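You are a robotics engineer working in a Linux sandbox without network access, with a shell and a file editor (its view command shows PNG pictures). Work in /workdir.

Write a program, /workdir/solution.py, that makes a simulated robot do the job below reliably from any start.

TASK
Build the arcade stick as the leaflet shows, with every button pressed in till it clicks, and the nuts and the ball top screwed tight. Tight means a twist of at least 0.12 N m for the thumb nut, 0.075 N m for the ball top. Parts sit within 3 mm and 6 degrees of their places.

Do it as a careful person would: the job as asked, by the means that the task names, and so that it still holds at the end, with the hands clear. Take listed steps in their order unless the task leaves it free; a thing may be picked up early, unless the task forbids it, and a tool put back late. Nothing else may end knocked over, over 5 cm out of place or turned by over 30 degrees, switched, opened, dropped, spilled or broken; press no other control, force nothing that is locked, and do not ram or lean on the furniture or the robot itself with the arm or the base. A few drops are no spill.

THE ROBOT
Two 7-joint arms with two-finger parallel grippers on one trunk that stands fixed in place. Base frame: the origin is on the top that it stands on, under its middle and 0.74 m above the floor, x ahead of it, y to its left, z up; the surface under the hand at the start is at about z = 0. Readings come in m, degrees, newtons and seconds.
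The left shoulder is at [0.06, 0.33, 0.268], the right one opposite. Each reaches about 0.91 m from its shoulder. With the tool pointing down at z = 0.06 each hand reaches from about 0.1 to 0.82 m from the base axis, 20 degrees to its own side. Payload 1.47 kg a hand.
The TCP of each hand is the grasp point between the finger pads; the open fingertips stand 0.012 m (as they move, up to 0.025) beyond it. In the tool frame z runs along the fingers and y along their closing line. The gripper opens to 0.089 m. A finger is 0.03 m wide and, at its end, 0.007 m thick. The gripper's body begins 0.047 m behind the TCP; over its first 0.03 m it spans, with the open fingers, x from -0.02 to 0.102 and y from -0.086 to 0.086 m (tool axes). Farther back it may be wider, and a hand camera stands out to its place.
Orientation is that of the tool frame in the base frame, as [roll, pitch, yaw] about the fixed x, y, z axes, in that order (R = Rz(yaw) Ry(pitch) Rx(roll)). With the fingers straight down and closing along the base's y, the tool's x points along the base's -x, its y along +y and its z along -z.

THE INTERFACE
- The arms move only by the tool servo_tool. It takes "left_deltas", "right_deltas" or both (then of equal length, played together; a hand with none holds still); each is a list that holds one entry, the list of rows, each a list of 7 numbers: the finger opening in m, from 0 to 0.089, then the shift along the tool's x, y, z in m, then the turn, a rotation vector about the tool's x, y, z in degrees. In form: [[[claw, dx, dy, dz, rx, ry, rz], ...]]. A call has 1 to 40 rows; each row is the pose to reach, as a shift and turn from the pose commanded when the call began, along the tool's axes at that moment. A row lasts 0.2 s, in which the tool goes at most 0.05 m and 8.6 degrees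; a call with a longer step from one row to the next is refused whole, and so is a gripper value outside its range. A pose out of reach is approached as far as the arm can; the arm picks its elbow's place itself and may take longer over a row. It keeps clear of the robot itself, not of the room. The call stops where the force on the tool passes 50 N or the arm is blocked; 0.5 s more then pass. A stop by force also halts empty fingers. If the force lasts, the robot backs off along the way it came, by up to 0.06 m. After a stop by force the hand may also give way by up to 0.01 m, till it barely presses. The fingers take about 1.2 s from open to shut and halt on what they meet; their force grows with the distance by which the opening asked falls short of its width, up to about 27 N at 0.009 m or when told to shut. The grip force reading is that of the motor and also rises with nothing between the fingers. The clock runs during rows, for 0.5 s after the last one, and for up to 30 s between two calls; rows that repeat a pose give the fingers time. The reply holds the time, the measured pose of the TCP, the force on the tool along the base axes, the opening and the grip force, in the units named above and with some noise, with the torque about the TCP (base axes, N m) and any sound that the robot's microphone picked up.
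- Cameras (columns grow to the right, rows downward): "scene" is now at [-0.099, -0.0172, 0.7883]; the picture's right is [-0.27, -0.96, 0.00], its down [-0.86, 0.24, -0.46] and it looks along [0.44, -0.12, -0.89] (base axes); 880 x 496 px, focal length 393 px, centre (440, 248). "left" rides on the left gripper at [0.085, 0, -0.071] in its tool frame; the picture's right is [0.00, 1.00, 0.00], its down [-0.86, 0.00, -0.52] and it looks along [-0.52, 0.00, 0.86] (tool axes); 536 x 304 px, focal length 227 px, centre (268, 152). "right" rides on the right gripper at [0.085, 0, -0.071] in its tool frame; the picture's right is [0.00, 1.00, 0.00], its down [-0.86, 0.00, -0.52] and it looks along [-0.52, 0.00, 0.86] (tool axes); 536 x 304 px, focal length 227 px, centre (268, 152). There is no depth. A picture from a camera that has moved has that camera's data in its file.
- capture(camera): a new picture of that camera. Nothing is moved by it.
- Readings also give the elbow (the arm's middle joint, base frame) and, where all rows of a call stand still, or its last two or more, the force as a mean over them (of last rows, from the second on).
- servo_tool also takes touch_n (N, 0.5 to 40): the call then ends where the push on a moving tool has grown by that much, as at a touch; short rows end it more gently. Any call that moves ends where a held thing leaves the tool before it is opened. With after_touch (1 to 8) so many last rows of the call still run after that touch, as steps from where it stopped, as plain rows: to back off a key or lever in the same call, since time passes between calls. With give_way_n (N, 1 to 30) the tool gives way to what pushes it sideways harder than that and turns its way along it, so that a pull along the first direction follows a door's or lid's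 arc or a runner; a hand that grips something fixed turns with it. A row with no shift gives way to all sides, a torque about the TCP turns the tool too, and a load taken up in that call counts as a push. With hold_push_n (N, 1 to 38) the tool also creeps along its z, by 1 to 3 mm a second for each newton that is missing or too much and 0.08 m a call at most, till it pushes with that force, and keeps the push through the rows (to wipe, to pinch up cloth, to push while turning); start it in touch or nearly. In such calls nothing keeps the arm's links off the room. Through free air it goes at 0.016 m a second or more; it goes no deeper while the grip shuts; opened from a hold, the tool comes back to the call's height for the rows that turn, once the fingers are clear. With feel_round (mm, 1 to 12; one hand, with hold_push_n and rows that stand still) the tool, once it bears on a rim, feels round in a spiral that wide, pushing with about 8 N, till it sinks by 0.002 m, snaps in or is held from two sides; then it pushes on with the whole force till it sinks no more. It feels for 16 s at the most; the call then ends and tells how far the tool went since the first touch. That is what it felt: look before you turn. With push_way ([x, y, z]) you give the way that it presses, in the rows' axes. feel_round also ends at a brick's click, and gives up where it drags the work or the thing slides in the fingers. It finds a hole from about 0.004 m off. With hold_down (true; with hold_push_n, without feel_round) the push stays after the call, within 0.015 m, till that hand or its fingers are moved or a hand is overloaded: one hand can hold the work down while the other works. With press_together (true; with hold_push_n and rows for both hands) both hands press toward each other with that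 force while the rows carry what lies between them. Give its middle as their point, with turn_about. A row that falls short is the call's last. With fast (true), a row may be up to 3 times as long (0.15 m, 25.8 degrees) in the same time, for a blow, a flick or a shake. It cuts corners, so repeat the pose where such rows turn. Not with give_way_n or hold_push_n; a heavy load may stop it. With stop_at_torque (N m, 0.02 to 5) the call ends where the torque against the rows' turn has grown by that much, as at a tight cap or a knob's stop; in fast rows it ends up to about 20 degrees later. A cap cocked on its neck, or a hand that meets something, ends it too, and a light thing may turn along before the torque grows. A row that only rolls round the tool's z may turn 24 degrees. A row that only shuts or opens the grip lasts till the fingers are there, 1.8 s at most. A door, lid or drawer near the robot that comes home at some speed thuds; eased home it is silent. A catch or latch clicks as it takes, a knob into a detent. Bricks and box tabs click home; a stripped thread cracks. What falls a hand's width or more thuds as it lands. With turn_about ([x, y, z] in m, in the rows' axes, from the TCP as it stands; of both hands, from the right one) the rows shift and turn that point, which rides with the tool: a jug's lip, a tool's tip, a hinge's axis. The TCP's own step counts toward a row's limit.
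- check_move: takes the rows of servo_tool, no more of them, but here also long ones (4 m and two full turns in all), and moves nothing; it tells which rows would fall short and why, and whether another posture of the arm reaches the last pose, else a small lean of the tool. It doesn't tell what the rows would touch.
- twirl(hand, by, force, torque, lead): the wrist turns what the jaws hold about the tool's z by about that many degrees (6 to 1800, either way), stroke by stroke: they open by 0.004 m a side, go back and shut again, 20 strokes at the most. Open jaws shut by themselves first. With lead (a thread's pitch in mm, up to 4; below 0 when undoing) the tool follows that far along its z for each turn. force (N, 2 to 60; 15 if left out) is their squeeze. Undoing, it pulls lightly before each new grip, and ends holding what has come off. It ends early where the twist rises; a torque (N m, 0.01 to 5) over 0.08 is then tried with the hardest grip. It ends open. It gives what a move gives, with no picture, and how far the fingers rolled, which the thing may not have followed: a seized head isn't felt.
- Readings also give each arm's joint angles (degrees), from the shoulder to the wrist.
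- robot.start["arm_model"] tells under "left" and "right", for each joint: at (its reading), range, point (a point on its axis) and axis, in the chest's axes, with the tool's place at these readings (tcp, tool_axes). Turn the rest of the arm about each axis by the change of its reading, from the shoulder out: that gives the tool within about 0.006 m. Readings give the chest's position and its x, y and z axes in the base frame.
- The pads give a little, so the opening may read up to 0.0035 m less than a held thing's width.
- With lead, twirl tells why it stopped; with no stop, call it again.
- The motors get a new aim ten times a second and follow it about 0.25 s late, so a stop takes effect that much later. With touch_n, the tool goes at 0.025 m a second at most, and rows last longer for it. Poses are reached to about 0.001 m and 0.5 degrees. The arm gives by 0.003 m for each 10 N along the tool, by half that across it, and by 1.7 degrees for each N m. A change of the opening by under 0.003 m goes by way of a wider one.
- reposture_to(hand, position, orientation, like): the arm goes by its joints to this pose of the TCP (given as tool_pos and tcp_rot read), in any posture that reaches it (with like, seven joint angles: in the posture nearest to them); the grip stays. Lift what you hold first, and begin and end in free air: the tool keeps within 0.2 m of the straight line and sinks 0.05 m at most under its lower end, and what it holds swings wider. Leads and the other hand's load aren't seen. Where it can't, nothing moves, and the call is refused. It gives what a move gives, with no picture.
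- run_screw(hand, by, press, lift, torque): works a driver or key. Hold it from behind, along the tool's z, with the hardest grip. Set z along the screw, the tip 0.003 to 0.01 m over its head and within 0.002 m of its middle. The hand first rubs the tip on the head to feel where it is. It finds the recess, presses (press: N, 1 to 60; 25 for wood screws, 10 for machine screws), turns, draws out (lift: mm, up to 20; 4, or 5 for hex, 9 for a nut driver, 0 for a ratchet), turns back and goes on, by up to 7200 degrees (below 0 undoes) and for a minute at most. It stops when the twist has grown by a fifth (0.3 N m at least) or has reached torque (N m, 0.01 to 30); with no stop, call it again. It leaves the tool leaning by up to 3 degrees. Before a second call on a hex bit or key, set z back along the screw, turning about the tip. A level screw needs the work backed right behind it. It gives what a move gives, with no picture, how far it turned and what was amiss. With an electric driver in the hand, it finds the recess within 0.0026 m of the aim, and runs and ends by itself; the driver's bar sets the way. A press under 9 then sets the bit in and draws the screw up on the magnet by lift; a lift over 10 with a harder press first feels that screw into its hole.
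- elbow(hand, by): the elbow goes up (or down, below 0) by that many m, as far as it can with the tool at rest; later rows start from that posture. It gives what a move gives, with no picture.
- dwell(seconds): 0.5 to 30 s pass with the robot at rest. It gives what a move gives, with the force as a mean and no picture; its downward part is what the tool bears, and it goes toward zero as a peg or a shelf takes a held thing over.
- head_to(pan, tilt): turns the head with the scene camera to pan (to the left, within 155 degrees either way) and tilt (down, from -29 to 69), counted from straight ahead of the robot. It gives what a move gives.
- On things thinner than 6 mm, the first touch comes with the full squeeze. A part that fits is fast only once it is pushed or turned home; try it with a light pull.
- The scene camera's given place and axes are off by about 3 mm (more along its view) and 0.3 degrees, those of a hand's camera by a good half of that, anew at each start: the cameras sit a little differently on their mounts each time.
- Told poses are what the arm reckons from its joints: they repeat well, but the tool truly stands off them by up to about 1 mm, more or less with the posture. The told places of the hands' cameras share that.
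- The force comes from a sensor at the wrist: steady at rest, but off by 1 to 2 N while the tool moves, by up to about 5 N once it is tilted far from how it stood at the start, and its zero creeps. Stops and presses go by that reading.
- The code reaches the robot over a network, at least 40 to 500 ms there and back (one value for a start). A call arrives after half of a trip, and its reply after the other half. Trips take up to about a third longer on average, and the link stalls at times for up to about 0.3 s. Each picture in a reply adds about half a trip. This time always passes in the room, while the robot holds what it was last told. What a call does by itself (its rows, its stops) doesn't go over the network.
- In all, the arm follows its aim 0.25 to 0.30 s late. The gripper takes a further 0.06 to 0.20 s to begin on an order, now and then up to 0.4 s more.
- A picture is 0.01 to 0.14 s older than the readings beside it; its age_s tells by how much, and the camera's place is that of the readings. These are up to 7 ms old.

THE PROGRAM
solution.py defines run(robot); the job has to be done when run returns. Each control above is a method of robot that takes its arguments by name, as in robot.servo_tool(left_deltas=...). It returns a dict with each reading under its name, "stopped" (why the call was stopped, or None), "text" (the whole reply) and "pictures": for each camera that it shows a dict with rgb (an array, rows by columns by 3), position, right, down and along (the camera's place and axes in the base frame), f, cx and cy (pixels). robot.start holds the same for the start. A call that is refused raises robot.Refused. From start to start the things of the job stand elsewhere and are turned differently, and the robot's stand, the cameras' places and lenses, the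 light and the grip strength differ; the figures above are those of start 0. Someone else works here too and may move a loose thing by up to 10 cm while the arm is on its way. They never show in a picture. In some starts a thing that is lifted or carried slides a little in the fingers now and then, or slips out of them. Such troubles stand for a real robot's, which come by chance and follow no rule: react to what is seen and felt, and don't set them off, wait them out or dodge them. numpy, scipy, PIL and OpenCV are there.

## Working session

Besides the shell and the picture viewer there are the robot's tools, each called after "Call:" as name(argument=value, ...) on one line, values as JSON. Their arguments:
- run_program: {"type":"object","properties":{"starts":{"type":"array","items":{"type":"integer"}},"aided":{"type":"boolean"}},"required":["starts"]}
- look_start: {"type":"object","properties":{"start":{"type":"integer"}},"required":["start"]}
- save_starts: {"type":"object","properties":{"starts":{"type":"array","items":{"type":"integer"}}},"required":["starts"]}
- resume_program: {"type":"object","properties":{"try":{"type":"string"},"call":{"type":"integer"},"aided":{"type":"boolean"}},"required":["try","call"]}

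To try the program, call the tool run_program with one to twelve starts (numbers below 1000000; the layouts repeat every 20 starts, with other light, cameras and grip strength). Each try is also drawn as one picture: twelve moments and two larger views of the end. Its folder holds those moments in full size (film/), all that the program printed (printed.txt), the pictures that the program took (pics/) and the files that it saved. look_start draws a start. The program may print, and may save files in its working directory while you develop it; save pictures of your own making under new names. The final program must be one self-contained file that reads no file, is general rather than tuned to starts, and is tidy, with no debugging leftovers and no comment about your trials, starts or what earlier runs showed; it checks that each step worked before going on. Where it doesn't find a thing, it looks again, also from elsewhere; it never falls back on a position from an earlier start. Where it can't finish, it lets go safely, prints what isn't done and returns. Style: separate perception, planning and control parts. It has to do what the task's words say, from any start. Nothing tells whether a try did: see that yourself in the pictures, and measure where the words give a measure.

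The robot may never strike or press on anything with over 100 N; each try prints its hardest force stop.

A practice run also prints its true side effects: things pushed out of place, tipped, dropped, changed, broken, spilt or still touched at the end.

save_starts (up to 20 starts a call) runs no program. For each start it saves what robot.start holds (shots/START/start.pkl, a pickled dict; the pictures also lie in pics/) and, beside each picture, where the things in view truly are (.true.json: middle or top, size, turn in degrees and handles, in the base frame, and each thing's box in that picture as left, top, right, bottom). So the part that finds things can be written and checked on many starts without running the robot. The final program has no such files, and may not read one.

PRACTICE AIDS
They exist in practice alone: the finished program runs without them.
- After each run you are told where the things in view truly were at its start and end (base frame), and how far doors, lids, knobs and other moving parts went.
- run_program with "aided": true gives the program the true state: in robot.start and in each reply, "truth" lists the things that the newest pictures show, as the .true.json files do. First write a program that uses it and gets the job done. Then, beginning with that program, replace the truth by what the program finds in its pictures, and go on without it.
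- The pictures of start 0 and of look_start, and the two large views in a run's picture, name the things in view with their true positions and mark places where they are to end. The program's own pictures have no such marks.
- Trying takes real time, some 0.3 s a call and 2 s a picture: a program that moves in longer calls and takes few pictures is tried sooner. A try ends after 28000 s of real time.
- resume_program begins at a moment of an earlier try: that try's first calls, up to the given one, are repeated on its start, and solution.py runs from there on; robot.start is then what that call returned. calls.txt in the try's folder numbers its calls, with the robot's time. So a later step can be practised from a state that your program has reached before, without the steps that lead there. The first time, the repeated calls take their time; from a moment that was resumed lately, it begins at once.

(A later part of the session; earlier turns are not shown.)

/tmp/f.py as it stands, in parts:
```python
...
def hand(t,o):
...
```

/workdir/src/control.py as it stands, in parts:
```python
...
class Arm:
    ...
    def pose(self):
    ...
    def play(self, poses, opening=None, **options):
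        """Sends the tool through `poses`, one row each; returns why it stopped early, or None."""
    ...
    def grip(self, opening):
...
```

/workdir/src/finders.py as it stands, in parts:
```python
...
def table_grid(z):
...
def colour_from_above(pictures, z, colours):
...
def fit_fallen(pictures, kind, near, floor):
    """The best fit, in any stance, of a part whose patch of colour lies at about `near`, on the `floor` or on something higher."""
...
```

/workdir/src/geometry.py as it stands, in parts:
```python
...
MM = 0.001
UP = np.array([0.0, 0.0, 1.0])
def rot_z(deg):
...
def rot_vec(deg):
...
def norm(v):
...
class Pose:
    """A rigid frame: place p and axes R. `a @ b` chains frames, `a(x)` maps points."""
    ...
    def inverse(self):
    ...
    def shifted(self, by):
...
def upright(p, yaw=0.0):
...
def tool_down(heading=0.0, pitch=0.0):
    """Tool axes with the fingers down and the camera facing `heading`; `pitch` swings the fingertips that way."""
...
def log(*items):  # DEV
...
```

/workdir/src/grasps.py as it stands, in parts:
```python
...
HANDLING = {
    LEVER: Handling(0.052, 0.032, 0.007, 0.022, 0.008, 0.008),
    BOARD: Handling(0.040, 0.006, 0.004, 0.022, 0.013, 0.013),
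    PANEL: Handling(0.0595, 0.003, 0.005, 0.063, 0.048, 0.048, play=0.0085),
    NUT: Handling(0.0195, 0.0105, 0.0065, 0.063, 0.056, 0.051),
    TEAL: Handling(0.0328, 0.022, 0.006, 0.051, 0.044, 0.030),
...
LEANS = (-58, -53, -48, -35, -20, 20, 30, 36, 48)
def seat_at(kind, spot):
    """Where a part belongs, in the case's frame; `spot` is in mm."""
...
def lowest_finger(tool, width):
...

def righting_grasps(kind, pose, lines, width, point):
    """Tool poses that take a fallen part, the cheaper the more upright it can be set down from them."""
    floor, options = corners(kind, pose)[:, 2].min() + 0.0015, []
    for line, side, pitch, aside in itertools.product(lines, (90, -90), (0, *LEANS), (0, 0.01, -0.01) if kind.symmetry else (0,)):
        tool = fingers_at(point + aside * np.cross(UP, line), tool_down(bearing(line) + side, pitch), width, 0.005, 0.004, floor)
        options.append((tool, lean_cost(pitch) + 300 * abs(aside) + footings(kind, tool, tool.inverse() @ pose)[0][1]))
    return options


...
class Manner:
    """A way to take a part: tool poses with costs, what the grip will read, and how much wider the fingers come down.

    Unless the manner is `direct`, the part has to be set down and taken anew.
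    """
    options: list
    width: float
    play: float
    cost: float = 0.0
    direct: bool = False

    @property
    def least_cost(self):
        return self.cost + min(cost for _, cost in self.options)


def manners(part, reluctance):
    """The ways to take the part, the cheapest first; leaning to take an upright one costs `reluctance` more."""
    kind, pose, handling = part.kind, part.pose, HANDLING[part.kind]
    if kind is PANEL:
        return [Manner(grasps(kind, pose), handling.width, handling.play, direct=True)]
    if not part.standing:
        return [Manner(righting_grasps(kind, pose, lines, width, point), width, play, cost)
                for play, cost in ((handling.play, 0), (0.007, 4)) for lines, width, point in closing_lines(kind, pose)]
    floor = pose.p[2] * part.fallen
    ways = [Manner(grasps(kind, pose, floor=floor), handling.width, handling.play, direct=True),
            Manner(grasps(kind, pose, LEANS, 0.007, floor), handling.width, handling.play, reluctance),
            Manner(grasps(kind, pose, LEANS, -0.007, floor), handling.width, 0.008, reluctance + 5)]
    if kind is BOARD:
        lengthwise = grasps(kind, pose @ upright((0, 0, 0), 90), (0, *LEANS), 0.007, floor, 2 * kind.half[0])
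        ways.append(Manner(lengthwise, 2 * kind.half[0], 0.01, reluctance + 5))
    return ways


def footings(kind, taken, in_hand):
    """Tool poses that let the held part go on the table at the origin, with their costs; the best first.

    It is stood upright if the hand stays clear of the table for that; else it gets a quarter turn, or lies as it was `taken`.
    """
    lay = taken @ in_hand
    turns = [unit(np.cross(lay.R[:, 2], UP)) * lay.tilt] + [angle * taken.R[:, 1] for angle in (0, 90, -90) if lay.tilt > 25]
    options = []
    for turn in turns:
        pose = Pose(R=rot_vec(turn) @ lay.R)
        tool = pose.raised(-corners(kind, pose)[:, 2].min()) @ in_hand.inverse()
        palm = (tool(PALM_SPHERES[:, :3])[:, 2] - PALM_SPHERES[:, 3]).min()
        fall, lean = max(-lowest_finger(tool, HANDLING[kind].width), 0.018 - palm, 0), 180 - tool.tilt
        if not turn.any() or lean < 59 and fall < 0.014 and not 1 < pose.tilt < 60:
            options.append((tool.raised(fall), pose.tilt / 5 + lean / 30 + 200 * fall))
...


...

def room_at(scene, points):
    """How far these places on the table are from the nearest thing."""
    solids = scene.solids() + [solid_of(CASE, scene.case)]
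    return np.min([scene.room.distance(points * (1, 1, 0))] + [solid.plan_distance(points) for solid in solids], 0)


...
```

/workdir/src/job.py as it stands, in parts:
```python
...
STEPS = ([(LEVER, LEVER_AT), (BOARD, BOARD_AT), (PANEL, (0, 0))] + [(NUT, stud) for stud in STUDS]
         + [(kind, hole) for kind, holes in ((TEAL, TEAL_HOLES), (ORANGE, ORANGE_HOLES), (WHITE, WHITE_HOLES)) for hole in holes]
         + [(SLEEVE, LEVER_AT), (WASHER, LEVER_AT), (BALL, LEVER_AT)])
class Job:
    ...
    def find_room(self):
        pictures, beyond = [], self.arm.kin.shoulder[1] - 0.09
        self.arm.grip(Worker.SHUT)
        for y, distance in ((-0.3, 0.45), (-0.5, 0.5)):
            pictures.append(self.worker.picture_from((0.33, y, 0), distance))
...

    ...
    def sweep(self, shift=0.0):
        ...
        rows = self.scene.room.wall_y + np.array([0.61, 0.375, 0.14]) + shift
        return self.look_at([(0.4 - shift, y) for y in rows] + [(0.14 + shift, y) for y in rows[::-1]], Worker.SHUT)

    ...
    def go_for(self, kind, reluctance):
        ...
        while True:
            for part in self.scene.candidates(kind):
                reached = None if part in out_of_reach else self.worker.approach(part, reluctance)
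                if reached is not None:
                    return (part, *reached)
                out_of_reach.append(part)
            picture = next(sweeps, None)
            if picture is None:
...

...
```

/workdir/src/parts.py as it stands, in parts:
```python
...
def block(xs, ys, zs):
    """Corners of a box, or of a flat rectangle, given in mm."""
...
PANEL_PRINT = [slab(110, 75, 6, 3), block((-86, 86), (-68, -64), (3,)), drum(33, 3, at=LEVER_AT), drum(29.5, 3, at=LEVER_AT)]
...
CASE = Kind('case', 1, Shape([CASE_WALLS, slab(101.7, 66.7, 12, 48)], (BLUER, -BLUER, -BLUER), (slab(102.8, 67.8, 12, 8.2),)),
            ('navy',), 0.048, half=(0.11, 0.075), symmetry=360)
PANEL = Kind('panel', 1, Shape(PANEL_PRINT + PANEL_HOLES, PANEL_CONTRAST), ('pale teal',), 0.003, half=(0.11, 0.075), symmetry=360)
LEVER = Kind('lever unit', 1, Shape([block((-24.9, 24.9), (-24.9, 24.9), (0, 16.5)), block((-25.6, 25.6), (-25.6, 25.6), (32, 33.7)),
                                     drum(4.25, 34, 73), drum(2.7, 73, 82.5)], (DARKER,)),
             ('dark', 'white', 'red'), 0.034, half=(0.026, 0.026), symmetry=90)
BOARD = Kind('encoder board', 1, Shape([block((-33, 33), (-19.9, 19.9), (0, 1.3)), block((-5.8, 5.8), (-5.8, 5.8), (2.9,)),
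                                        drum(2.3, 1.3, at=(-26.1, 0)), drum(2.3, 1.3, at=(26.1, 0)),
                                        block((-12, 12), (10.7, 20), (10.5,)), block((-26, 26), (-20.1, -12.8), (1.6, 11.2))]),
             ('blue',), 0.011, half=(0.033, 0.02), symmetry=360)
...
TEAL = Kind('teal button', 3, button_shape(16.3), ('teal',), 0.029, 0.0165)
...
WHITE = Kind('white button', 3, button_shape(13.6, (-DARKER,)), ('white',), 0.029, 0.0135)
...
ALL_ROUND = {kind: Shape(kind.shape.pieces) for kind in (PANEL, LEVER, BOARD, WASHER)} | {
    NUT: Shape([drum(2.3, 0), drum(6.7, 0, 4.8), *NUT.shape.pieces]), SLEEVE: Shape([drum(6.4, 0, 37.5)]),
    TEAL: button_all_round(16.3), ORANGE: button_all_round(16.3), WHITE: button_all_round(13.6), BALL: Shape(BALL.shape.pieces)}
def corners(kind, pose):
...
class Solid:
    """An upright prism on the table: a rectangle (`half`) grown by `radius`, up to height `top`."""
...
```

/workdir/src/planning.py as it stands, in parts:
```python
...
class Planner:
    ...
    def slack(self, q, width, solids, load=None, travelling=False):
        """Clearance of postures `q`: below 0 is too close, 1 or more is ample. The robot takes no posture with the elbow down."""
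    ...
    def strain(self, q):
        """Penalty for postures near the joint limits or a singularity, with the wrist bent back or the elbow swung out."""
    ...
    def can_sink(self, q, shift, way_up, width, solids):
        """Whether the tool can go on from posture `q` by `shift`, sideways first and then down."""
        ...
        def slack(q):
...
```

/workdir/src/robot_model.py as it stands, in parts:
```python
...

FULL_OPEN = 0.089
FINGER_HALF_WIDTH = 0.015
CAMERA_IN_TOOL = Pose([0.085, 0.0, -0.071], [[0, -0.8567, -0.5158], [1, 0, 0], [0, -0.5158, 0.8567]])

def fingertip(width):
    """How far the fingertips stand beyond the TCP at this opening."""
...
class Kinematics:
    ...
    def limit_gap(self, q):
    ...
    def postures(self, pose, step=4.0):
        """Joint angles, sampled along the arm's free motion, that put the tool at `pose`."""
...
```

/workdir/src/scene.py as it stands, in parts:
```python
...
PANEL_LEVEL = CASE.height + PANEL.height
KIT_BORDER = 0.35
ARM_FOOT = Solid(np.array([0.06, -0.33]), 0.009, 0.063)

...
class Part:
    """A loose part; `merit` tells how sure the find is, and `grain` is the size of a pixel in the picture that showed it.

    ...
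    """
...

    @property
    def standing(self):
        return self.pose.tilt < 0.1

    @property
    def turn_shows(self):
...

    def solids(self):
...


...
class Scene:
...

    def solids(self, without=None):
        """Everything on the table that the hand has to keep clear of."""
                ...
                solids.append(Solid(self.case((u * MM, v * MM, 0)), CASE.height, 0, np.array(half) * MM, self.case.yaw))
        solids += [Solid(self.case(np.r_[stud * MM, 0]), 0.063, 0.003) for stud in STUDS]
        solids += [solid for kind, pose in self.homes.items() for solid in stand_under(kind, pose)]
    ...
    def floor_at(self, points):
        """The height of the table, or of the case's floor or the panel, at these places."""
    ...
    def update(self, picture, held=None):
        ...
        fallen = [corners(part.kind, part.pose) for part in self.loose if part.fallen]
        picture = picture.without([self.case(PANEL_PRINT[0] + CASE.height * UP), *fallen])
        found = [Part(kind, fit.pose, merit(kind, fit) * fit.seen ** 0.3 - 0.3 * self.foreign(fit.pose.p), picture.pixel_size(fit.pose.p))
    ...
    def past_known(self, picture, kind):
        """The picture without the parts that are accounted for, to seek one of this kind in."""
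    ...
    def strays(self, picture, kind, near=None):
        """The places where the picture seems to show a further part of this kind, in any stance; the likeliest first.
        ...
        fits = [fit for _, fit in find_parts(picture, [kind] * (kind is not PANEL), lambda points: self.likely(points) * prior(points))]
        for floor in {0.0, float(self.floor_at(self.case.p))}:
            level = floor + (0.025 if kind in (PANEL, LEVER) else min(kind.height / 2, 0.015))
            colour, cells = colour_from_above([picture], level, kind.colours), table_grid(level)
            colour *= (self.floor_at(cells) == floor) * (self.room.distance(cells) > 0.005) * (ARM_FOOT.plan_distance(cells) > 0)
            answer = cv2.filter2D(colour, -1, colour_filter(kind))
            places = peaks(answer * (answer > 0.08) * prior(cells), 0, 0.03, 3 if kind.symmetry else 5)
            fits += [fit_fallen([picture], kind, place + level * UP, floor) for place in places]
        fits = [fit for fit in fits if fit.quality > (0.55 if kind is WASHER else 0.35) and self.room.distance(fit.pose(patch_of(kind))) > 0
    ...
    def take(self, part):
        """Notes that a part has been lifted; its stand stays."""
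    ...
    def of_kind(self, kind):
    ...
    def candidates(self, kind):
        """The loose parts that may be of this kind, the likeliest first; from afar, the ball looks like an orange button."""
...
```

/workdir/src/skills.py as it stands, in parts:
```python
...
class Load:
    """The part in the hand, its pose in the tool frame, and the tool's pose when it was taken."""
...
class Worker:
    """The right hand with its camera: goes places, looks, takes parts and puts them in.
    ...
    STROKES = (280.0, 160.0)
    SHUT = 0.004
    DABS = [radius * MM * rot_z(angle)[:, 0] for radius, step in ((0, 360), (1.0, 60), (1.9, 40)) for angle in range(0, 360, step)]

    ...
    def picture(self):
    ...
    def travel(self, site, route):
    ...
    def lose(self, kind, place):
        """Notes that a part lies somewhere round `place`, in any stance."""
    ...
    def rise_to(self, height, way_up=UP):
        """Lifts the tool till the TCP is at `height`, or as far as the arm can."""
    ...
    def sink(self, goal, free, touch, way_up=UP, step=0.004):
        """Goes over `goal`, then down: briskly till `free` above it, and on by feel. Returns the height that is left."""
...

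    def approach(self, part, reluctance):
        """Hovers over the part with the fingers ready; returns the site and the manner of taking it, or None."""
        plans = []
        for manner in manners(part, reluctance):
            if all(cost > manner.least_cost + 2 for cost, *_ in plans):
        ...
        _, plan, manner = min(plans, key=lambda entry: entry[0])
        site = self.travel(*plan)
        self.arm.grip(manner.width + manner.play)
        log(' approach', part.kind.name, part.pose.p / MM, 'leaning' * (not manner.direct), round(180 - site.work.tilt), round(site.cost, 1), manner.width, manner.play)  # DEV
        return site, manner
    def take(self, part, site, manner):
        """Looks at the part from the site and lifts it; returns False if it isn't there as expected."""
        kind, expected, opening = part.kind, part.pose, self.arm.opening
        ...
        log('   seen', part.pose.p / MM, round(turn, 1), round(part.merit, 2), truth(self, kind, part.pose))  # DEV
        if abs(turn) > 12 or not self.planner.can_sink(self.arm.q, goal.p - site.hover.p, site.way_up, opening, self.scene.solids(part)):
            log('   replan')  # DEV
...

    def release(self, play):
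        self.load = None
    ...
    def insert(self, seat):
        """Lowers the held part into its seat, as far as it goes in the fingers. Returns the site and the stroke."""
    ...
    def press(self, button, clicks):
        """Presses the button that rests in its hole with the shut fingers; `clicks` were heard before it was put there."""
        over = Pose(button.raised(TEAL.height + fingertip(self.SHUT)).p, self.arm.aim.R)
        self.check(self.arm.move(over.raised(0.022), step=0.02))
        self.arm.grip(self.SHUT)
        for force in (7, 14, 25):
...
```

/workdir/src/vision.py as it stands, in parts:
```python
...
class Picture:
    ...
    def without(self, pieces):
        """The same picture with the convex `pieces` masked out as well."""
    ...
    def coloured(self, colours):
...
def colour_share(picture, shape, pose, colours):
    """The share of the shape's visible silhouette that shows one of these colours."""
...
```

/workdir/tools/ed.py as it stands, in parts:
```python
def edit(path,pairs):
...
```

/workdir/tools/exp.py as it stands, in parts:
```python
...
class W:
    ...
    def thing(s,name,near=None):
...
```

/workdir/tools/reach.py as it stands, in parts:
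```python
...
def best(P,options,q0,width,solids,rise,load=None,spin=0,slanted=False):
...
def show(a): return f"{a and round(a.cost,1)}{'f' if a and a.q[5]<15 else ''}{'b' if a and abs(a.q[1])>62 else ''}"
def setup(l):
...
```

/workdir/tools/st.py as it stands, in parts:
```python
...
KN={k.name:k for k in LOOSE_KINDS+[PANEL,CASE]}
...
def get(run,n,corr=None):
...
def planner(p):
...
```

```bash
cd /workdir; cat tools/lay.py; grep -n "def tool_down" -A8 src/geometry.py; cat > /tmp/c19.py <<'E'
import sys; sys.path.insert(0,'/workdir/tools')
from reach import *
p,P,sc,q0=setup(19)
for kind,spot in STEPS[:7]:
    own=[x for x in sc.candidates(kind) if x.kind is kind]; sc.take(own[0]); sc.mounted.append((kind,seat_at(kind,spot)))
part=min(sc.of_kind(TEAL),key=lambda x:x.pose.p[0]); print(part.pose.p,sc.room.wall_y,sc.case.p,[(x.kind.name,(x.pose.p[:2]/MM).round()) for x in sc.loose if norm(x.pose.p-part.pose.p)<.25])
W=0.004
tips=np.array([(x,y,fingertip(W)) for x in (-.015,.015) for y in (-.009,.009)])
res=[]
for h in range(-40,31,10):
  for lean in range(30,76,7):
    for roll in range(0,360,30):
        R=tool_down(h,lean)@rot_z(roll)
        pts=tips@R.T; w=np.exp(-(pts[:,2]-pts[:,2].min())/.001); low=(pts*w[:,None]).sum(0)/w.sum()
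        tool=Pose(part.pose.p+(0.004,-0.002,0.028)-low,R)
        if R[0,2]>0: tool=None
        if tool is None:
            R=tool_down(h,-lean)@rot_z(roll); pts=tips@R.T; w=np.exp(-(pts[:,2]-pts[:,2].min())/.001); low=(pts*w[:,None]).sum(0)/w.sum(); tool=Pose(part.pose.p+(0.004,-0.002,0.028)-low,R)
        q=P.kin.postures(tool); q=q[(P.kin.limit_gap(q)>P.LIMIT_MARGIN).all(1)]
        if not len(q): continue
        s=P.slack(q,W,sc.solids(part)); k=s.argmax()
        res.append((s[k],h,lean,roll,tool.R[:,2].round(2),tool.R[:,0].round(2),q[k].round(),P.strain(q[k])))
res.sort(key=lambda r:-r[0])
for r in res[:22]: print(round(r[0],2),*r[1:7],round(float(r[7]),1))
print(len(res))
E
python3 /tmp/c19.py
```

```text
import sys; sys.path.insert(0,'/workdir/tools')
from st import *
RUNS={int(r[-2:])%20:r for r in [os.path.basename(x) for x in sorted(glob.glob('/workdir/runs/02[237]_start*'))]}
def after_survey(run):
    S=states(run); return next(n for n in sorted(S) if len(S[n]['loose'])>8)
if __name__=='__main__':
    for l,r in sorted(RUNS.items()):
        s=states(r)[after_survey(r)]; names=[a[0] for a in s['loose']]
        off={k.name:names.count(k.name)-k.count for k in LOOSE_KINDS if names.count(k.name)!=k.count}
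        near=[(a[0][:6],*(a[1][:2]*1000).round().astype(int).tolist(),int(1000*norm(a[1][:2]-ARM_FOOT.centre))) for a in s['loose'] if norm(a[1][:2]-ARM_FOOT.centre)<.14]
        print(l,round(s['room'][0],3),round(s['case'][0][1]-s['room'][0],3),[round(x[2],3) for x in s['room'][1]],off,near)
89:def tool_down(heading=0.0, pitch=0.0):
90-    """Tool axes with the fingers down and the camera facing `heading`; `pitch` swings the fingertips that way."""
91-    return rot_z(heading) @ rot_y(-pitch) @ np.diag([-1.0, 1.0, -1.0])
92-
93-
94-LOG = []  # DEV
95-def log(*items):  # DEV
96-    with np.printoptions(precision=2, suppress=True, linewidth=200), open('log.txt', 'a') as out:  # DEV
97-        print(*items, file=out)  # DEV
[ 0.08 -0.41  0.  ] -0.494 [ 0.27 -0.08  0.  ] [('teal button', array([  83., -412.])), ('teal button', array([ 267., -425.])), ('orange button', array([ 195., -337.])), ('ball top', array([ 240., -241.])), ('white button', array([ 139., -285.]))]
0.26 0 51 120 [-0.78  0.   -0.63] [ 0.31  0.87 -0.39] [ 87.  31. -98. 169.  11.  67. -96.] 1.4
0.19 10 58 120 [-0.84 -0.15 -0.53] [ 0.11  0.9  -0.42] [ 83.  32. -83. 166.  11.  68. -96.] 1.4
0.15 0 58 120 [-0.85  0.   -0.53] [ 0.26  0.87 -0.42] [  74.   42.  -79.  163.   20.   72. -104.] 1.3
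0.02 0 58 90 [-0.85  0.   -0.53] [-0.  1.  0.] [  61.   15.  -76.  164.   -4.   68. -108.] 2.7
-0.0 0 51 90 [-0.78  0.   -0.63] [-0.  1.  0.] [ 100.   14. -117.  169.   -6.   66. -108.] 1.4
-0.02 10 51 120 [-0.77 -0.13 -0.63] [ 0.16  0.91 -0.39] [ 147.   11. -163.  171.  -19.   68.  -72.] 0.9
-0.03 0 44 90 [-0.69  0.   -0.72] [-0.  1.  0.] [ 132.   20. -153.  174.   -9.   64. -108.] 0.4
-0.08 0 44 120 [-0.69  0.   -0.72] [ 0.36  0.87 -0.35] [ 122.   24. -142.  175.   -6.   64.  -84.] 0.6
-0.11 -10 37 90 [-0.59  0.1  -0.8 ] [0.17 0.98 0.  ] [  91.   72.  -94.  174.   49.   86. -156.] 5.8
-0.16 20 58 270 [-0.8  -0.29 -0.53] [ 0.34 -0.94 -0.  ] [ 98.  44. -79. 168.  24.  70.  44.] 1.4
-0.18 0 65 330 [-0.91  0.   -0.42] [-0.37 -0.5   0.78] [-97. -89. 110. 154.  46. 102.  76.] 8.5
-0.21 -10 44 90 [-0.68  0.12 -0.72] [0.17 0.98 0.  ] [  91.   35. -108.  172.   18.   67. -128.] 1.2
-0.21 0 51 210 [-0.78  0.   -0.63] [ 0.55 -0.5  -0.67] [ 124.   12. -143.  170.  -12.   68.   16.] 0.0
-0.21 -10 44 180 [-0.68  0.12 -0.72] [ 0.71 -0.12 -0.69] [ 103.   27. -126.  173.    6.   66.  -28.] 0.6
-0.21 20 58 120 [-0.8  -0.29 -0.53] [-0.05  0.9  -0.42] [-130.    4.  123.  168.  -26.   72.  -64.] 1.6
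-0.22 0 58 210 [-0.85  0.   -0.53] [ 0.46 -0.5  -0.73] [ 85.  80. -76. 160.  45.  94. -40.] 6.7
-0.25 0 44 210 [-0.69  0.   -0.72] [ 0.62 -0.5  -0.6 ] [ 137.   22. -159.  175.  -11.   67.   12.] 1.0
-0.28 20 65 300 [-0.85 -0.31 -0.42] [ 0.1  -0.89  0.45] [ 67.  20. -63. 164.  -6.  69. 100.] 1.1
-0.28 20 65 120 [-0.85 -0.31 -0.42] [-0.1   0.89 -0.45] [ -86.  -64.  111.  161.   35.   81. -120.] 3.0
-0.28 -10 51 330 [-0.77  0.13 -0.63] [-0.62 -0.4   0.67] [  82.   26. -101.  168.    9.   69.  120.] 1.5
-0.28 -10 51 150 [-0.77  0.13 -0.63] [ 0.62  0.4  -0.67] [  82.   26. -101.  168.    9.   69.  -60.] 1.5
-0.29 0 65 0 [-0.91  0.   -0.42] [-0.42  0.    0.91] [ 72.  57. -70. 157.  29.  82. 128.] 1.9
672
```

```bash
cd /workdir; cat > /tmp/d19.py <<'E'
import sys; sys.path.insert(0,'/workdir/tools')
from reach import *
p,P,sc,q0=setup(19)
for kind,spot in STEPS[:7]:
    own=[x for x in sc.candidates(kind) if x.kind is kind]; sc.take(own[0]); sc.mounted.append((kind,seat_at(kind,spot)))
part=min(sc.of_kind(TEAL),key=lambda x:x.pose.p[0]); rng=np.random.default_rng(1); fam=sys.argv[1]
def make(v):
    az,lean,roll,a,b=v
    R=rot_vec(lean*np.array([-np.sin(np.radians(az)),np.cos(np.radians(az)),0]))@tool_down(roll)
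    if fam=='pinch':
        W=0.041
        if abs(R[2,1])>0.5: return None
        tool=Pose(part.pose.p+(0,0,0.022)-R@(np.clip(a,-1,1)*.011,0,fingertip(.033)-.004),R)
    else:
        W=0.004+0.085*np.clip(abs(a),0,1)
        side=1 if R[0,1]<0 else -1
        tips=np.array([(x,side*(W/2+y),fingertip(W)) for x in (-.015,.015) for y in (0,.007)])
        pts=tips@R.T; w=np.exp(-(pts[:,2]-pts[:,2].min())/.001); low=(pts*w[:,None]).sum(0)/w.sum()
        tool=Pose(part.pose.p+(0.003,-0.001,0.028)-low,R)
    if tool([(x,y*(W/2+.007),fingertip(W)) for x in (-.015,.015) for y in (1,-1)])[:,2].min()<0.001: return None
    return tool,W
def score(v):
    m=make(v)
    if m is None: return -9,None
    tool,W=m; q=P.kin.postures(tool); q=q[(P.kin.limit_gap(q)>P.LIMIT_MARGIN).all(1)&(np.abs(q[:,1])<62)&(q[:,5]>15)]
    if not len(q): return -9,None
    s=P.slack(q,W,sc.solids(part)); k=s.argmax(); return s[k],q[k]
pop=[np.array([rng.uniform(-40,30),rng.uniform(10,65),rng.uniform(-180,180),rng.uniform(-1,1),0]) for _ in range(1500)]
res=sorted(((*score(v),v) for v in pop),key=lambda r:-r[0])[:14]
out=[]
for s,q,v in res:
    for it in range(120):
        v2=v+rng.normal(0,1,5)*(5,4,7,.2,0)*(1 if it<60 else .4); s2,q2=score(v2)
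        if s2>s: s,q,v=s2,q2,v2
    out.append((s,q,v))
for s,q,v in sorted(out,key=lambda r:-r[0]): t,W=make(v); print(fam,round(s,2),v[:4].round(1),'W',round(W,3),'y',t.R[:,1].round(2),'x',t.R[:,0].round(2),q.round())
E
(python3 /tmp/d19.py pinch > /tmp/o1 &  python3 /tmp/d19.py top > /tmp/o2; wait); cat /tmp/o1 /tmp/o2
```

```text
pinch -0.17 [-11.5  31.7 149.6  -0.9] W 0.041 y [-0.46 -0.87  0.17] x [ 0.72 -0.48 -0.5 ] [  94.   52. -104.  178.   42.   68.  -36.]
pinch -0.21 [ -7.6  33.3 147.6  -0.7] W 0.041 y [-0.47 -0.85  0.23] x [ 0.7  -0.52 -0.5 ] [  98.   49. -105.  178.   38.   66.  -28.]
pinch -0.26 [-11.1  35.6 147.7  -0.7] W 0.041 y [-0.47 -0.86  0.21] x [ 0.67 -0.5  -0.54] [ 89.  55. -96. 175.  44.  71. -36.]
pinch -0.27 [ -6.4  35.6 144.5  -0.5] W 0.041 y [-0.49 -0.82  0.28] x [ 0.65 -0.56 -0.51] [  98.   45. -107.  177.   33.   64.  -20.]
pinch -0.35 [ -8.5  38.9 144.4  -0.3] W 0.041 y [-0.48 -0.83  0.29] x [ 0.62 -0.55 -0.56] [ 115.   22. -140.  176.   -0.   58.    4.]
pinch -0.37 [ -8.6  33.4 143.4  -0.4] W 0.041 y [-0.52 -0.81  0.26] x [ 0.66 -0.57 -0.49] [ 95.  60. -98. 177.  47.  74. -32.]
pinch -0.39 [ -7.1  40.1 142.   -0.2] W 0.041 y [-0.5  -0.8   0.33] x [ 0.59 -0.59 -0.55] [ 122.   19. -148.  176.   -6.   58.   12.]
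pinch -0.49 [-11.6  46.1 148.1  -0.2] W 0.041 y [-0.42 -0.87  0.25] x [ 0.57 -0.47 -0.68] [  83.   19. -106.  170.    5.   60.   -4.]
pinch -0.51 [ -9.3  43.4 140.3   0. ] W 0.041 y [-0.5  -0.79  0.35] x [ 0.54 -0.6  -0.59] [ 83.  59. -87. 170.  44.  77. -28.]
pinch -0.53 [-11.6  43.8 -12.3   1.1] W 0.041 y [ 0.21  0.98 -0.01] x [-0.7   0.16  0.69] [  84.   19. -107.  171.    6.   58.  156.]
pinch -0.55 [-11.6  46.6 -16.7   0.7] W 0.041 y [ 0.26  0.96 -0.06] x [-0.65  0.22  0.72] [ 75.  20. -97. 169.   7.  60. 160.]
pinch -0.58 [-13.6  39.9 -13.    1.3] W 0.041 y [0.23 0.97 0.01] x [-0.75  0.17  0.64] [  98.   20. -125.  173.    4.   57.  156.]
pinch -0.62 [-10.   54.5 -21.1   0.3] W 0.041 y [ 0.28  0.95 -0.16] x [-0.53  0.29  0.8 ] [ 55.  25. -74. 164.   9.  64. 164.]
pinch -0.66 [-10.3  56.8 -28.2   0. ] W 0.041 y [ 0.34  0.91 -0.26] x [-0.46  0.4   0.8 ] [ 56.  33. -71. 162.  17.  68. 164.]
top 0.69 [ 12.5  49.3 -97.8  -0.3] W 0.026 y [ 0.67 -0.21 -0.71] x [ 0.02  0.96 -0.26] [  98.   16. -108.  170.   -8.   59.  -92.]
top 0.68 [  10.8   51.1 -101.8   -0. ] W 0.008 y [ 0.64 -0.27 -0.72] x [ 0.06  0.95 -0.3 ] [  96.   19. -105.  170.   -4.   62.  -92.]
top 0.67 [  10.6   51.2 -101.4   -0.1] W 0.008 y [ 0.64 -0.26 -0.72] x [ 0.06  0.95 -0.29] [  91.   26.  -96.  170.    5.   62. -100.]
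top 0.67 [ 12.1  50.6 -96.3  -0.3] W 0.026 y [ 0.66 -0.18 -0.73] x [-0.    0.97 -0.24] [  88.   26.  -91.  169.    6.   60. -104.]
top 0.65 [ 12.6  50.2 -97.4   0.2] W 0.025 y [ 0.66 -0.2  -0.72] x [ 0.01  0.96 -0.26] [  90.   27.  -93.  170.    7.   60. -104.]
top 0.64 [ 11.2  52.1 -94.2   0.2] W 0.025 y [ 0.63 -0.15 -0.76] x [-0.03  0.98 -0.21] [ 81.  15. -91. 168.  -7.  60. -96.]
top 0.51 [  5.3  53.1 -87.2  -0.1] W 0.016 y [ 0.6   0.01 -0.8 ] x [-0.07  1.   -0.04] [  74.   20.  -84.  166.    1.   62. -112.]
top 0.45 [   9.6   42.6 -103.    -0.1] W 0.012 y [ 0.73 -0.27 -0.62] x [ 0.13  0.96 -0.26] [ 127.   22. -142.  176.   -8.   60.  -92.]
top 0.27 [  -3.3   52.1 -144.5    0. ] W 0.008 y [ 0.34 -0.8  -0.49] x [ 0.51  0.6  -0.61] [ 77.  32. -90. 167.  13.  67. -76.]
top 0.26 [-3.9 59.7 16.2  0. ] W 0.005 y [-0.11  0.95  0.3 ] x [-0.5  -0.31  0.81] [ 64.  35. -75. 161.  13.  71. 124.]
top 0.2 [  -1.7   49.4 -134.5   -0. ] W 0.005 y [ 0.46 -0.69 -0.56] x [ 0.46  0.72 -0.52] [ 82.  45. -90. 168.  26.  69. -96.]
top 0.08 [ 29.1  54.3 110.    0.2] W 0.018 y [-0.58 -0.14  0.8 ] x [ 0.4  -0.91  0.13] [102.  14. -95. 171. -11.  60.  80.]
top 0.03 [-5.6 51.  15.9  0. ] W 0.007 y [-0.14  0.95  0.28] x [-0.62 -0.31  0.72] [ 80.  30. -96. 168.  11.  67. 124.]
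top -0.2 [11.5 61.6 49.7  0.1] W 0.013 y [-0.44  0.71  0.54] x [-0.24 -0.68  0.69] [ -2.   7. -10. 162. -21.  71. 136.]
```

```bash
cd /workdir; cat > /tmp/e19.py <<'E'
import sys; sys.path.insert(0,'/workdir/tools')
from reach import *
p,P,sc,q0=setup(19)
for kind,spot in STEPS[:7]:
    own=[x for x in sc.candidates(kind) if x.kind is kind]; sc.take(own[0]); sc.mounted.append((kind,seat_at(kind,spot)))
part=min(sc.of_kind(TEAL),key=lambda x:x.pose.p[0]); sc.take(part)
for y in (-.412,-.40,-.425):
  for x in (.09,.10,.115,.13,.15):
    x_=Part(TEAL,upright((x,y,0)),2,.001); r=[]
    for m in manners(x_,3): r.append(show(best(P,m.options,q0,m.width+m.play,sc.solids(),.095,slanted=not m.direct)))
    print(x,y,r,flush=True)
E
python3 /tmp/e19.py
```

```text
0.09 -0.412 ['None', 'None', 'None']
0.1 -0.412 ['None', 'None', 'None']
0.115 -0.412 ['None', 'None', '14.5']
0.13 -0.412 ['None', 'None', '10.0']
0.15 -0.412 ['None', '4.9', '4.9']
0.09 -0.4 ['None', 'None', 'None']
0.1 -0.4 ['None', 'None', 'None']
0.115 -0.4 ['None', 'None', 'None']
0.13 -0.4 ['None', 'None', '12.2']
0.15 -0.4 ['None', '8.2', '4.4']
0.09 -0.425 ['None', 'None', 'None']
0.1 -0.425 ['None', 'None', 'None']
0.115 -0.425 ['None', 'None', '16.1']
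0.13 -0.425 ['None', '10.3', '9.2']
0.15 -0.425 ['None', '9.1', '6.5']
```

```bash
cd /workdir; cp -r src backup/src_1120
cat > /tmp/e.py <<'E'
import sys; sys.path.insert(0,'/workdir/tools')
from ed import edit
edit('grasps.py',[
('''def righting_grasps(kind, pose, lines, width, point):
    """Tool poses that take a fallen part, the cheaper the more upright it can be set down from them."""
    floor, options = corners(kind, pose)[:, 2].min() + 0.0015, []
    for line, side, pitch, aside in itertools.product(lines, (90, -90), (0, *LEANS), (0, 0.01, -0.01) if kind.symmetry else (0,)):
''','''def righting_grasps(kind, pose, lines, width, point, off_middle):
    """Tool poses that take a fallen part, the cheaper the more upright it can be set down from them."""
    floor, options = corners(kind, pose)[:, 2].min() + 0.0015, []
    for line, side, pitch, aside in itertools.product(lines, (90, -90), (0, *LEANS), {0, off_middle, -off_middle}):
'''),
('''    Unless the manner is `direct`, the part has to be set down and taken anew.
    """''','''    Unless the manner is `direct`, the part has to be set down and taken anew. The grip may read less by `leeway`.
    With a `pull`, the part is not gripped but dragged that far under the fingertips.
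    """'''),
('''    direct: bool = False

''','''    direct: bool = False
    leeway: float = 0.0
    pull: tuple = (0.0, 0.0, 0.0)

'''),
('Manner(righting_grasps(kind, pose, lines, width, point), width, play, cost)','Manner(righting_grasps(kind, pose, lines, width, point, 0.01 * bool(kind.symmetry)), width, play, cost)'),
('''def footings(kind, taken, in_hand):''','''def makeshifts(scene, part):
    """Ways to get a part out of a tight spot: a grip across it at any angle, or else a drag."""
    kind, points = part.kind, corners(part.kind, part.pose)
    if kind.symmetry:
        return drags(scene, part) if kind is BOARD else []
    lines = rot_z(np.arange(0, 180, 15))[:, 0]
    width, narrowest = np.ptp(points @ lines.T, axis=0).max(), min(HANDLING[kind].width, max(kind.height, 0.013))
    options = righting_grasps(kind, part.pose, lines, width, (points.min(0) + points.max(0)) / 2, 0.007)
    return [Manner(options, width, play, leeway=width - narrowest) for play in (0.014, 0.007)] + drags(scene, part)


def drags(scene, part):
    """Ways to drag a part over the table into the open, under the shut fingers, which lean the way that it goes."""
    points, tips, ways = corners(part.kind, part.pose), block((-15, 15), (-9, 9), (fingertip(SHUT) / MM,)), []
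    top = points[points[:, 2] > points[:, 2].max() - 0.001].mean(0)
    for heading in range(0, 360, 30):
        pull = 0.065 * rot_z(heading)[:, 0]
        room, options = room_at(scene, top + np.outer(np.linspace(0, 1, 9), pull), part), []
        if room[0] > 0 and room.min() > min(room[0], part.kind.reach) - 0.003:
            for turn, lean, roll in itertools.product((0, -12, 12), (25, 51), range(0, 360, 20)):
                R = tool_down(heading + turn, -lean) @ rot_z(roll)
                heights = tips @ R[2]
                options.append((Pose(top - R @ tips[heights < heights.min() + 0.002].mean(0), R), lean / 15))
            ways.append(Manner(options, SHUT, 0.0, 100 - 500 * min(room[-1], 0.08), pull=tuple(pull)))
    return sorted(ways, key=lambda way: way.cost)[:4]


def footings(kind, taken, in_hand):'''),
('''def room_at(scene, points):
    """How far these places on the table are from the nearest thing."""
    solids = scene.solids() + ''','''def room_at(scene, points, without=None):
    """How far these places on the table are from the nearest thing."""
    solids = scene.solids(without) + '''),
])
edit('robot_model.py',[('FULL_OPEN = 0.089\n','FULL_OPEN = 0.089\nSHUT = 0.004\n')])
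edit('skills.py',[
('    SHUT = 0.004\n',''),
('fingertip(self.SHUT)','fingertip(SHUT)'),('self.arm.grip(self.SHUT)','self.arm.grip(SHUT)'),
('''    def approach(self, part, reluctance):
        """Hovers over the part with the fingers ready; returns the site and the manner of taking it, or None."""
        plans = []
        for manner in manners(part, reluctance):''','''    def approach(self, part, ways):
        """Hovers over the part, ready to take it in the best of these ways; returns the site and that manner, or None."""
        plans = []
        for manner in ways:'''),
('manner.width, manner.play)  # DEV','manner.width, manner.play, manner.leeway, np.array(manner.pull))  # DEV'),
('''        """Looks at the part from the site and lifts it; returns False if it isn't there as expected."""''','''        """Looks at the part from the site and lifts or drags it; returns whether it is in the hand."""'''),
(('        if abs(turn) > 12 or not self.planner.can_sink','    def release(self, play):'),'''        ends = [goal.p - site.hover.p + shift for shift in {(0.0, 0.0, 0.0), manner.pull}]
        if abs(turn) > 12 or not all(self.planner.can_sink(self.arm.q, end, site.way_up, opening, self.scene.solids(part)) for end in ends):
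            log('   replan')  # DEV
            return False
        if self.sink(goal, max(part.solids()[0].top - lowest_finger(goal, manner.width), 0) + 0.014, 5, site.way_up) > 0.003:
            log('   sink short', (self.arm.pose.p - goal.p) / MM)  # DEV
            self.planner.bumped.append(goal)
        elif any(manner.pull):
            self.drag(manner.pull)
        else:
            self.arm.grip(manner.width - manner.leeway - 0.012)
            log('   grip', self.arm.width, (self.arm.pose.p - goal.p) / MM)  # DEV
            if abs(self.arm.width - manner.width + manner.leeway / 2) < manner.leeway / 2 + (0.003 if part.standing else 0.005):
                self.load = Load(kind, self.arm.pose.inverse() @ motion @ expected, self.arm.pose)
            else:
                self.arm.grip(opening)
        self.scene.take(part)
        if self.load is None:
            self.lose(kind, part.pose.p + self.arm.pose.p - goal.p)
        self.rise_to(site.hover.p[2], site.way_up)
        return self.load is not None

    def drag(self, pull):
        """Bears lightly on what lies under the fingertips and draws it along."""
        start = self.arm.aim
        rows = [start] * 5 + self.arm.line(start, start.shifted(np.array(pull)), 0.004)
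        self.arm.play(rows, hold_push_n=4, push_way=(-UP @ start.R).tolist())
        log('   dragged', (self.arm.pose.p - start.p) / MM, self.arm.force, self.arm.q.round())  # DEV

'''),
])
edit('job.py',[
('self.arm.grip(Worker.SHUT)','self.arm.grip(SHUT)'),('], Worker.SHUT)','], SHUT)'),
('''            for part in self.scene.candidates(kind):
                reached = None if part in out_of_reach else self.worker.approach(part, reluctance)
                if reached is not None:
                    return (part, *reached)
                out_of_reach.append(part)
''','''            parts = [part for part in self.scene.candidates(kind) if part not in out_of_reach]
            sure = [part for part in parts if part.kind is kind and part.merit > 0.8]
            for part, ways in itertools.chain(((part, manners(part, reluctance)) for part in parts),
                                              ((part, makeshifts(self.scene, part)) for part in sure)):
                if reached := self.worker.approach(part, ways):
                    return (part, *reached)
            out_of_reach += parts
'''),
])
E
cat tools/ed.py; python3 /tmp/e.py; grep -n "def release" -B3 -A3 src/skills.py; grep -rn "SHUT" src | grep -v "^src/grasps"
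```

```text
def edit(path,pairs):
    path='/workdir/src/'+path; s=open(path).read()
    for a,b in pairs:
        if isinstance(a,tuple):
            assert s.count(a[0])==1,(path,a[0],s.count(a[0])); i=s.index(a[0]); j=s.index(a[1],i) if a[1] else len(s); s=s[:i]+b+s[j:]
        else:
            assert s.count(a)==1,(path,a,s.count(a)); s=s.replace(a,b)
    open(path,'w').write(s)
240-        self.arm.play(rows, hold_push_n=4, push_way=(-UP @ start.R).tolist())
241-        log('   dragged', (self.arm.pose.p - start.p) / MM, self.arm.force, self.arm.q.round())  # DEV
242-
243:    def release(self, play):
244-        self.load = None
245-        self.arm.grip(self.arm.width + play)
246-
src/robot_model.py:7:SHUT = 0.004
src/job.py:94:        self.arm.grip(SHUT)
src/job.py:113:        return self.look_at([(0.4 - shift, y) for y in rows] + [(0.14 + shift, y) for y in rows[::-1]], SHUT)
src/skills.py:412:        over = Pose(button.raised(TEAL.height + fingertip(SHUT)).p, self.arm.aim.R)
src/skills.py:414:        self.arm.grip(SHUT)grep: src/__pycache__/job.cpython-313.pyc: binary file matches
grep: src/__pycache__/skills.cpython-313.pyc: binary file matches
```

```bash
cd /workdir; cat > /tmp/e.py <<'E'
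import sys; sys.path.insert(0,'/workdir/tools')
from ed import edit
edit('skills.py',[
('''        site = self.travel(*plan)
        self.arm.grip(manner.width + manner.play)
''','''        opening = manner.width + manner.play
        if self.arm.opening > opening:
            self.arm.grip(opening)
        site = self.travel(*plan)
        if self.arm.opening < opening:
            self.arm.grip(opening)
''')])
edit('scene.py',[
('''        for floor in {0.0, float(self.floor_at(self.case.p))}:
            level = floor + (0.025 if kind in (PANEL, LEVER) else min(kind.height / 2, 0.015))
            colour, cells = colour_from_above([picture], level, kind.colours), table_grid(level)
''','''        middle = 0.025 if kind in (PANEL, LEVER) else min(kind.height / 2, 0.015)
        inner = float(self.floor_at(self.case.p))
        for floor, level in [(0.0, middle), (inner, inner + middle)] + [(inner, STUD_TOP)] * (kind is PANEL):
            view = picture.without([self.case_top] if self.closed and not floor else [])
            colour, cells = colour_from_above([view], level, kind.colours), table_grid(level)
'''),
('fits += [fit_fallen([picture], kind, place + level * UP, floor) for place in places]','fits += [fit_fallen([view], kind, place + level * UP, floor) for place in places]'),
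('picture.without([self.case(PANEL_PRINT[0] + CASE.height * UP), *fallen])','picture.without([self.case_top, *fallen])'),
('''    def solids(self, without=None):''','''    @property
    def case_top(self):
        return self.case(PANEL_PRINT[0] + CASE.height * UP)

    def solids(self, without=None):'''),
('Solid(self.case(np.r_[stud * MM, 0]), 0.063, 0.003)','Solid(self.case(np.r_[stud * MM, 0]), STUD_TOP, 0.003)'),
('KIT_BORDER = 0.35\n','STUD_TOP = 0.063\nKIT_BORDER = 0.35\n'),
])
E
python3 /tmp/e.py; cat > /tmp/s.py <<'E'
import sys; sys.path.insert(0,'/workdir/tools')
from st import *
import scene as SC
SC.log=lambda *a: print(*a)
for run,kind,calls,near in eval(sys.argv[1]):
    for n in calls:
        p=get(run,n); print(run,n); p.scene.strays(p,KN[kind],None if near is None else np.array([*near,0])*MM)
E
python3 /tmp/s.py "[('040_start121','white button',(808,),(265,-368)),('040_start121','white button',(826,841,974),None)]" 2>&1 | cut -c1-200; grep -n "SEEK panel\|STEP panel\|GAVE\|strays panel\|identify panel" -A0 runs/040_start127/log.txt | cut -c1-200
```

```text
040_start121 808
   strays white button [(305, -229, 84, 172, 0.41, 0.93)]
040_start121 826
   strays white button [(315, -209, 64, 91, 0.5, 1.0), (227, -124, 57, 50, 0.47, 1.0), (228, -126, 58, 50, 0.46, 1.0)]
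040_start121 841
   strays white button [(104, -423, 1, 5, 0.7, 1.0), (223, -125, 64, 91, 0.46, 1.0), (201, -131, 61, 86, 0.45, 1.0), (157, -602, 25, 138, 0.38, 0.82)]
040_start121 974
   strays white button [(235, -159, 57, 42, 0.51, 0.91), (238, -156, 59, 42, 0.48, 0.98), (333, -158, 65, 86, 0.39, 0.6), (246, -221, 61, 47, 0.45, 0.43)]
145:STEP panel (0, 0) 231 438.3
--
156:SEEK panel [323.6  -61.98] 249
--
158:   strays panel []
--
160:   strays panel []
--
162:   strays panel [(326, -51, 50, 22, 0.71, 0.79), (327, -52, 45, 18, 0.45, 0.8)]
--
166:   identify panel [326.08 -51.65  51.28] axis [-0.08  0.37  0.92] 22.4 0.78 0.92
--
185:SEEK panel [ 264.38 -179.39] 288
--
187:   strays panel []
--
189:   strays panel []
--
191:   strays panel []
--
193:   strays panel []
--
195:   strays panel [(244, -154, 5, 1, 0.37, 0.76)]
--
199:   identify panel [ 270.02 -194.37   46.87] axis [ 0.31 -0.16  0.94] 20.1 0.19 0.68
--
201:   strays panel []
--
203:   strays panel []
--
205:   strays panel []
--
207:   strays panel []
--
209:   strays panel []
--
211:   strays panel []
--
213:   strays panel []
--
215:   strays panel []
--
217:   strays panel []
--
219:   strays panel []
--
222:   strays panel []
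--
224:GAVE UP panel a step makes no headway
```

```bash
cd /workdir; sed -n 183,194p runs/040_start127/log.txt | grep picture | cut -c1-60; cat > /tmp/s2.py <<'E'
import sys; sys.path.insert(0,'/workdir/tools')
from st import *
rows=[]
for n in (808,841):
    p=get('040_start121',n); v=p.scene.past_known(p,WHITE).without([p.scene.case_top])
    m=v.coloured(WHITE.colours); im=np.clip(p.rgb,0,255).astype(np.uint8); o=im.copy(); o[m]=(255,0,0); o[~v.clear]//=3
    rows.append(np.hstack([im,o]))
    f=fit_fallen([v],WHITE,np.array([.271,-.306,.013]),0.); print(f.pose.p/MM,f.pose.tilt,f.quality,f.seen,colour_share(v,ALL_ROUND[WHITE],f.pose,WHITE.colours))
cv2.imwrite('/workdir/view/m.png',np.vstack(rows)[...,::-1])
E
python3 /tmp/s2.py
```

```text
  picture 292 549.7 [ 281.1 -179.1  188.1] [ 32. -53.  10. 1
  picture 295 558.3 [ 361.2 -259.7  187.8] [ 16. -42.  -1. 1
  picture 298 564.1 [220.6 -98.9 185.2] [  42.  -15.   -2.  
  picture 302 578.0 [385.8  63.9 185.2] [  41.   29.    0.  
  picture 305 590.1 [ 385.9 -171.4  185.5] [ -46.   16.   70
[ 259.53 -299.35   11.98] 79.41308739144657 0.6948638985259288 1.0 0.10720562390158173
[ 274.26 -313.27   27.24] 131.6107988703047 0.5534692147131002 0.8017241379310345 0.06545454545454546
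```

View /workdir/view/m.png

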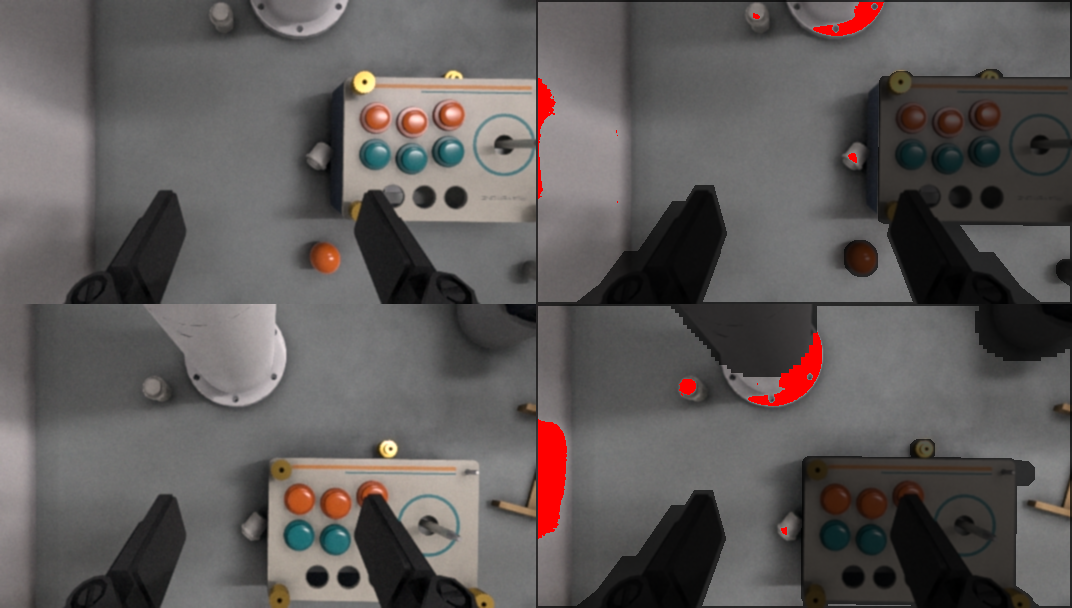

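```bash
cd /workdir; cat tools/bench.py tools/par.sh; (time tools/par.sh bench.py) 2>&1 | cut -c1-200
```

```text
import sys; sys.path.insert(0,'/workdir/tools')
from truths import *
def bench(l):
    r=RUNS[l]; S=states(r); tr=start_truth(l); p1=get(r,after_survey(r)); sc=p1.scene; sc.loose=[x for x in sc.loose if x.kind is PANEL]; sc.room.wall_y=round(sc.case.p[1],2)-.415
    for n in sorted(S):
        if S[n]['case'] is None: sc.update(get(r,n),PANEL)
    out=[]; low=[]
    for k in LOOSE_KINDS:
        own=[x for x in sc.loose if x.kind is k]
        for c,_ in tr.get(k,[]):
            m=[x for x in own if norm(x.pose.p[:2]-c[:2])<.006]
            if not m: out.append(f'MISS {k.name} {(c[:2]*1000).round()}')
            elif m[0].merit<.8: low.append(f'{k.name[:5]} {m[0].merit:.2f}')
        if len(own)!=k.count: out.append(f'{k.name} '+str([(*(x.pose.p[:2]*1000).round().astype(int).tolist(),round(float(x.merit),2)) for x in own]))
    print(l,out,low,flush=True)
if __name__=='__main__':
    for l in eval(sys.argv[1]):
        if l in RUNS: bench(l)
#!/bin/bash
export OMP_NUM_THREADS=1 OPENBLAS_NUM_THREADS=1
python3 /workdir/tools/$1 'range(0,20,2)' > /tmp/r0.txt 2>&1 & python3 /workdir/tools/$1 'range(1,20,2)' > /tmp/r1.txt 2>&1; wait; sort -n -s /tmp/r0.txt /tmp/r1.txt
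0 [] []
1 [] []
2 [] []
3 [] []
4 ['MISS thumb nut [  45. -493.]', 'thumb nut [(264, -510, 1.02), (281, -426, 0.89), (337, -436, 0.88)]'] []
5 [] []
6 [] []
7 [] []
8 [] []
10 [] []
11 [] []
12 [] ['white 0.69']
13 [] []
14 [] []
15 [] []
16 [] []
17 [] []
18 [] []
19 [] []

real	1m2.916s
user	1m57.360s
sys	0m1.779s
```

```bash
cd /workdir; cat > /tmp/s2.py <<'E'
import sys; sys.path.insert(0,'/workdir/tools')
from st import *
rows=[]
for n in (808,841,674):
    p=get('040_start121',n); im=np.clip(p.rgb,0,255).astype(np.uint8)
    hue,sat,val=cv2.split(cv2.cvtColor(p.rgb,cv2.COLOR_RGB2HSV)); plain=np.where(p.clear&(sat<.25),val,110)[::4,::4]; row=[]
    for win,th in ((25,1.15),(13,1.2),(13,1.13)):
        rel=val/np.maximum(cv2.resize(cv2.medianBlur(np.clip(plain,0,255).astype(np.uint8),win).astype(np.float32),tuple(p.size)),40)
        o=im.copy(); o[(rel>th)&(sat<.2)&p.clear]=(255,0,0); row.append(o)
    rows.append(np.hstack(row))
cv2.imwrite('/workdir/view/m.png',np.vstack(rows)[...,::-1])
E
python3 /tmp/s2.py; python3 /tmp/s.py "[('040_start127','panel',(292,295,298),(264,-179))]" 2>&1 | cut -c1-200
```

```text
040_start127 292
   strays panel []
040_start127 295
   strays panel []
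040_start127 298
   strays panel []
```

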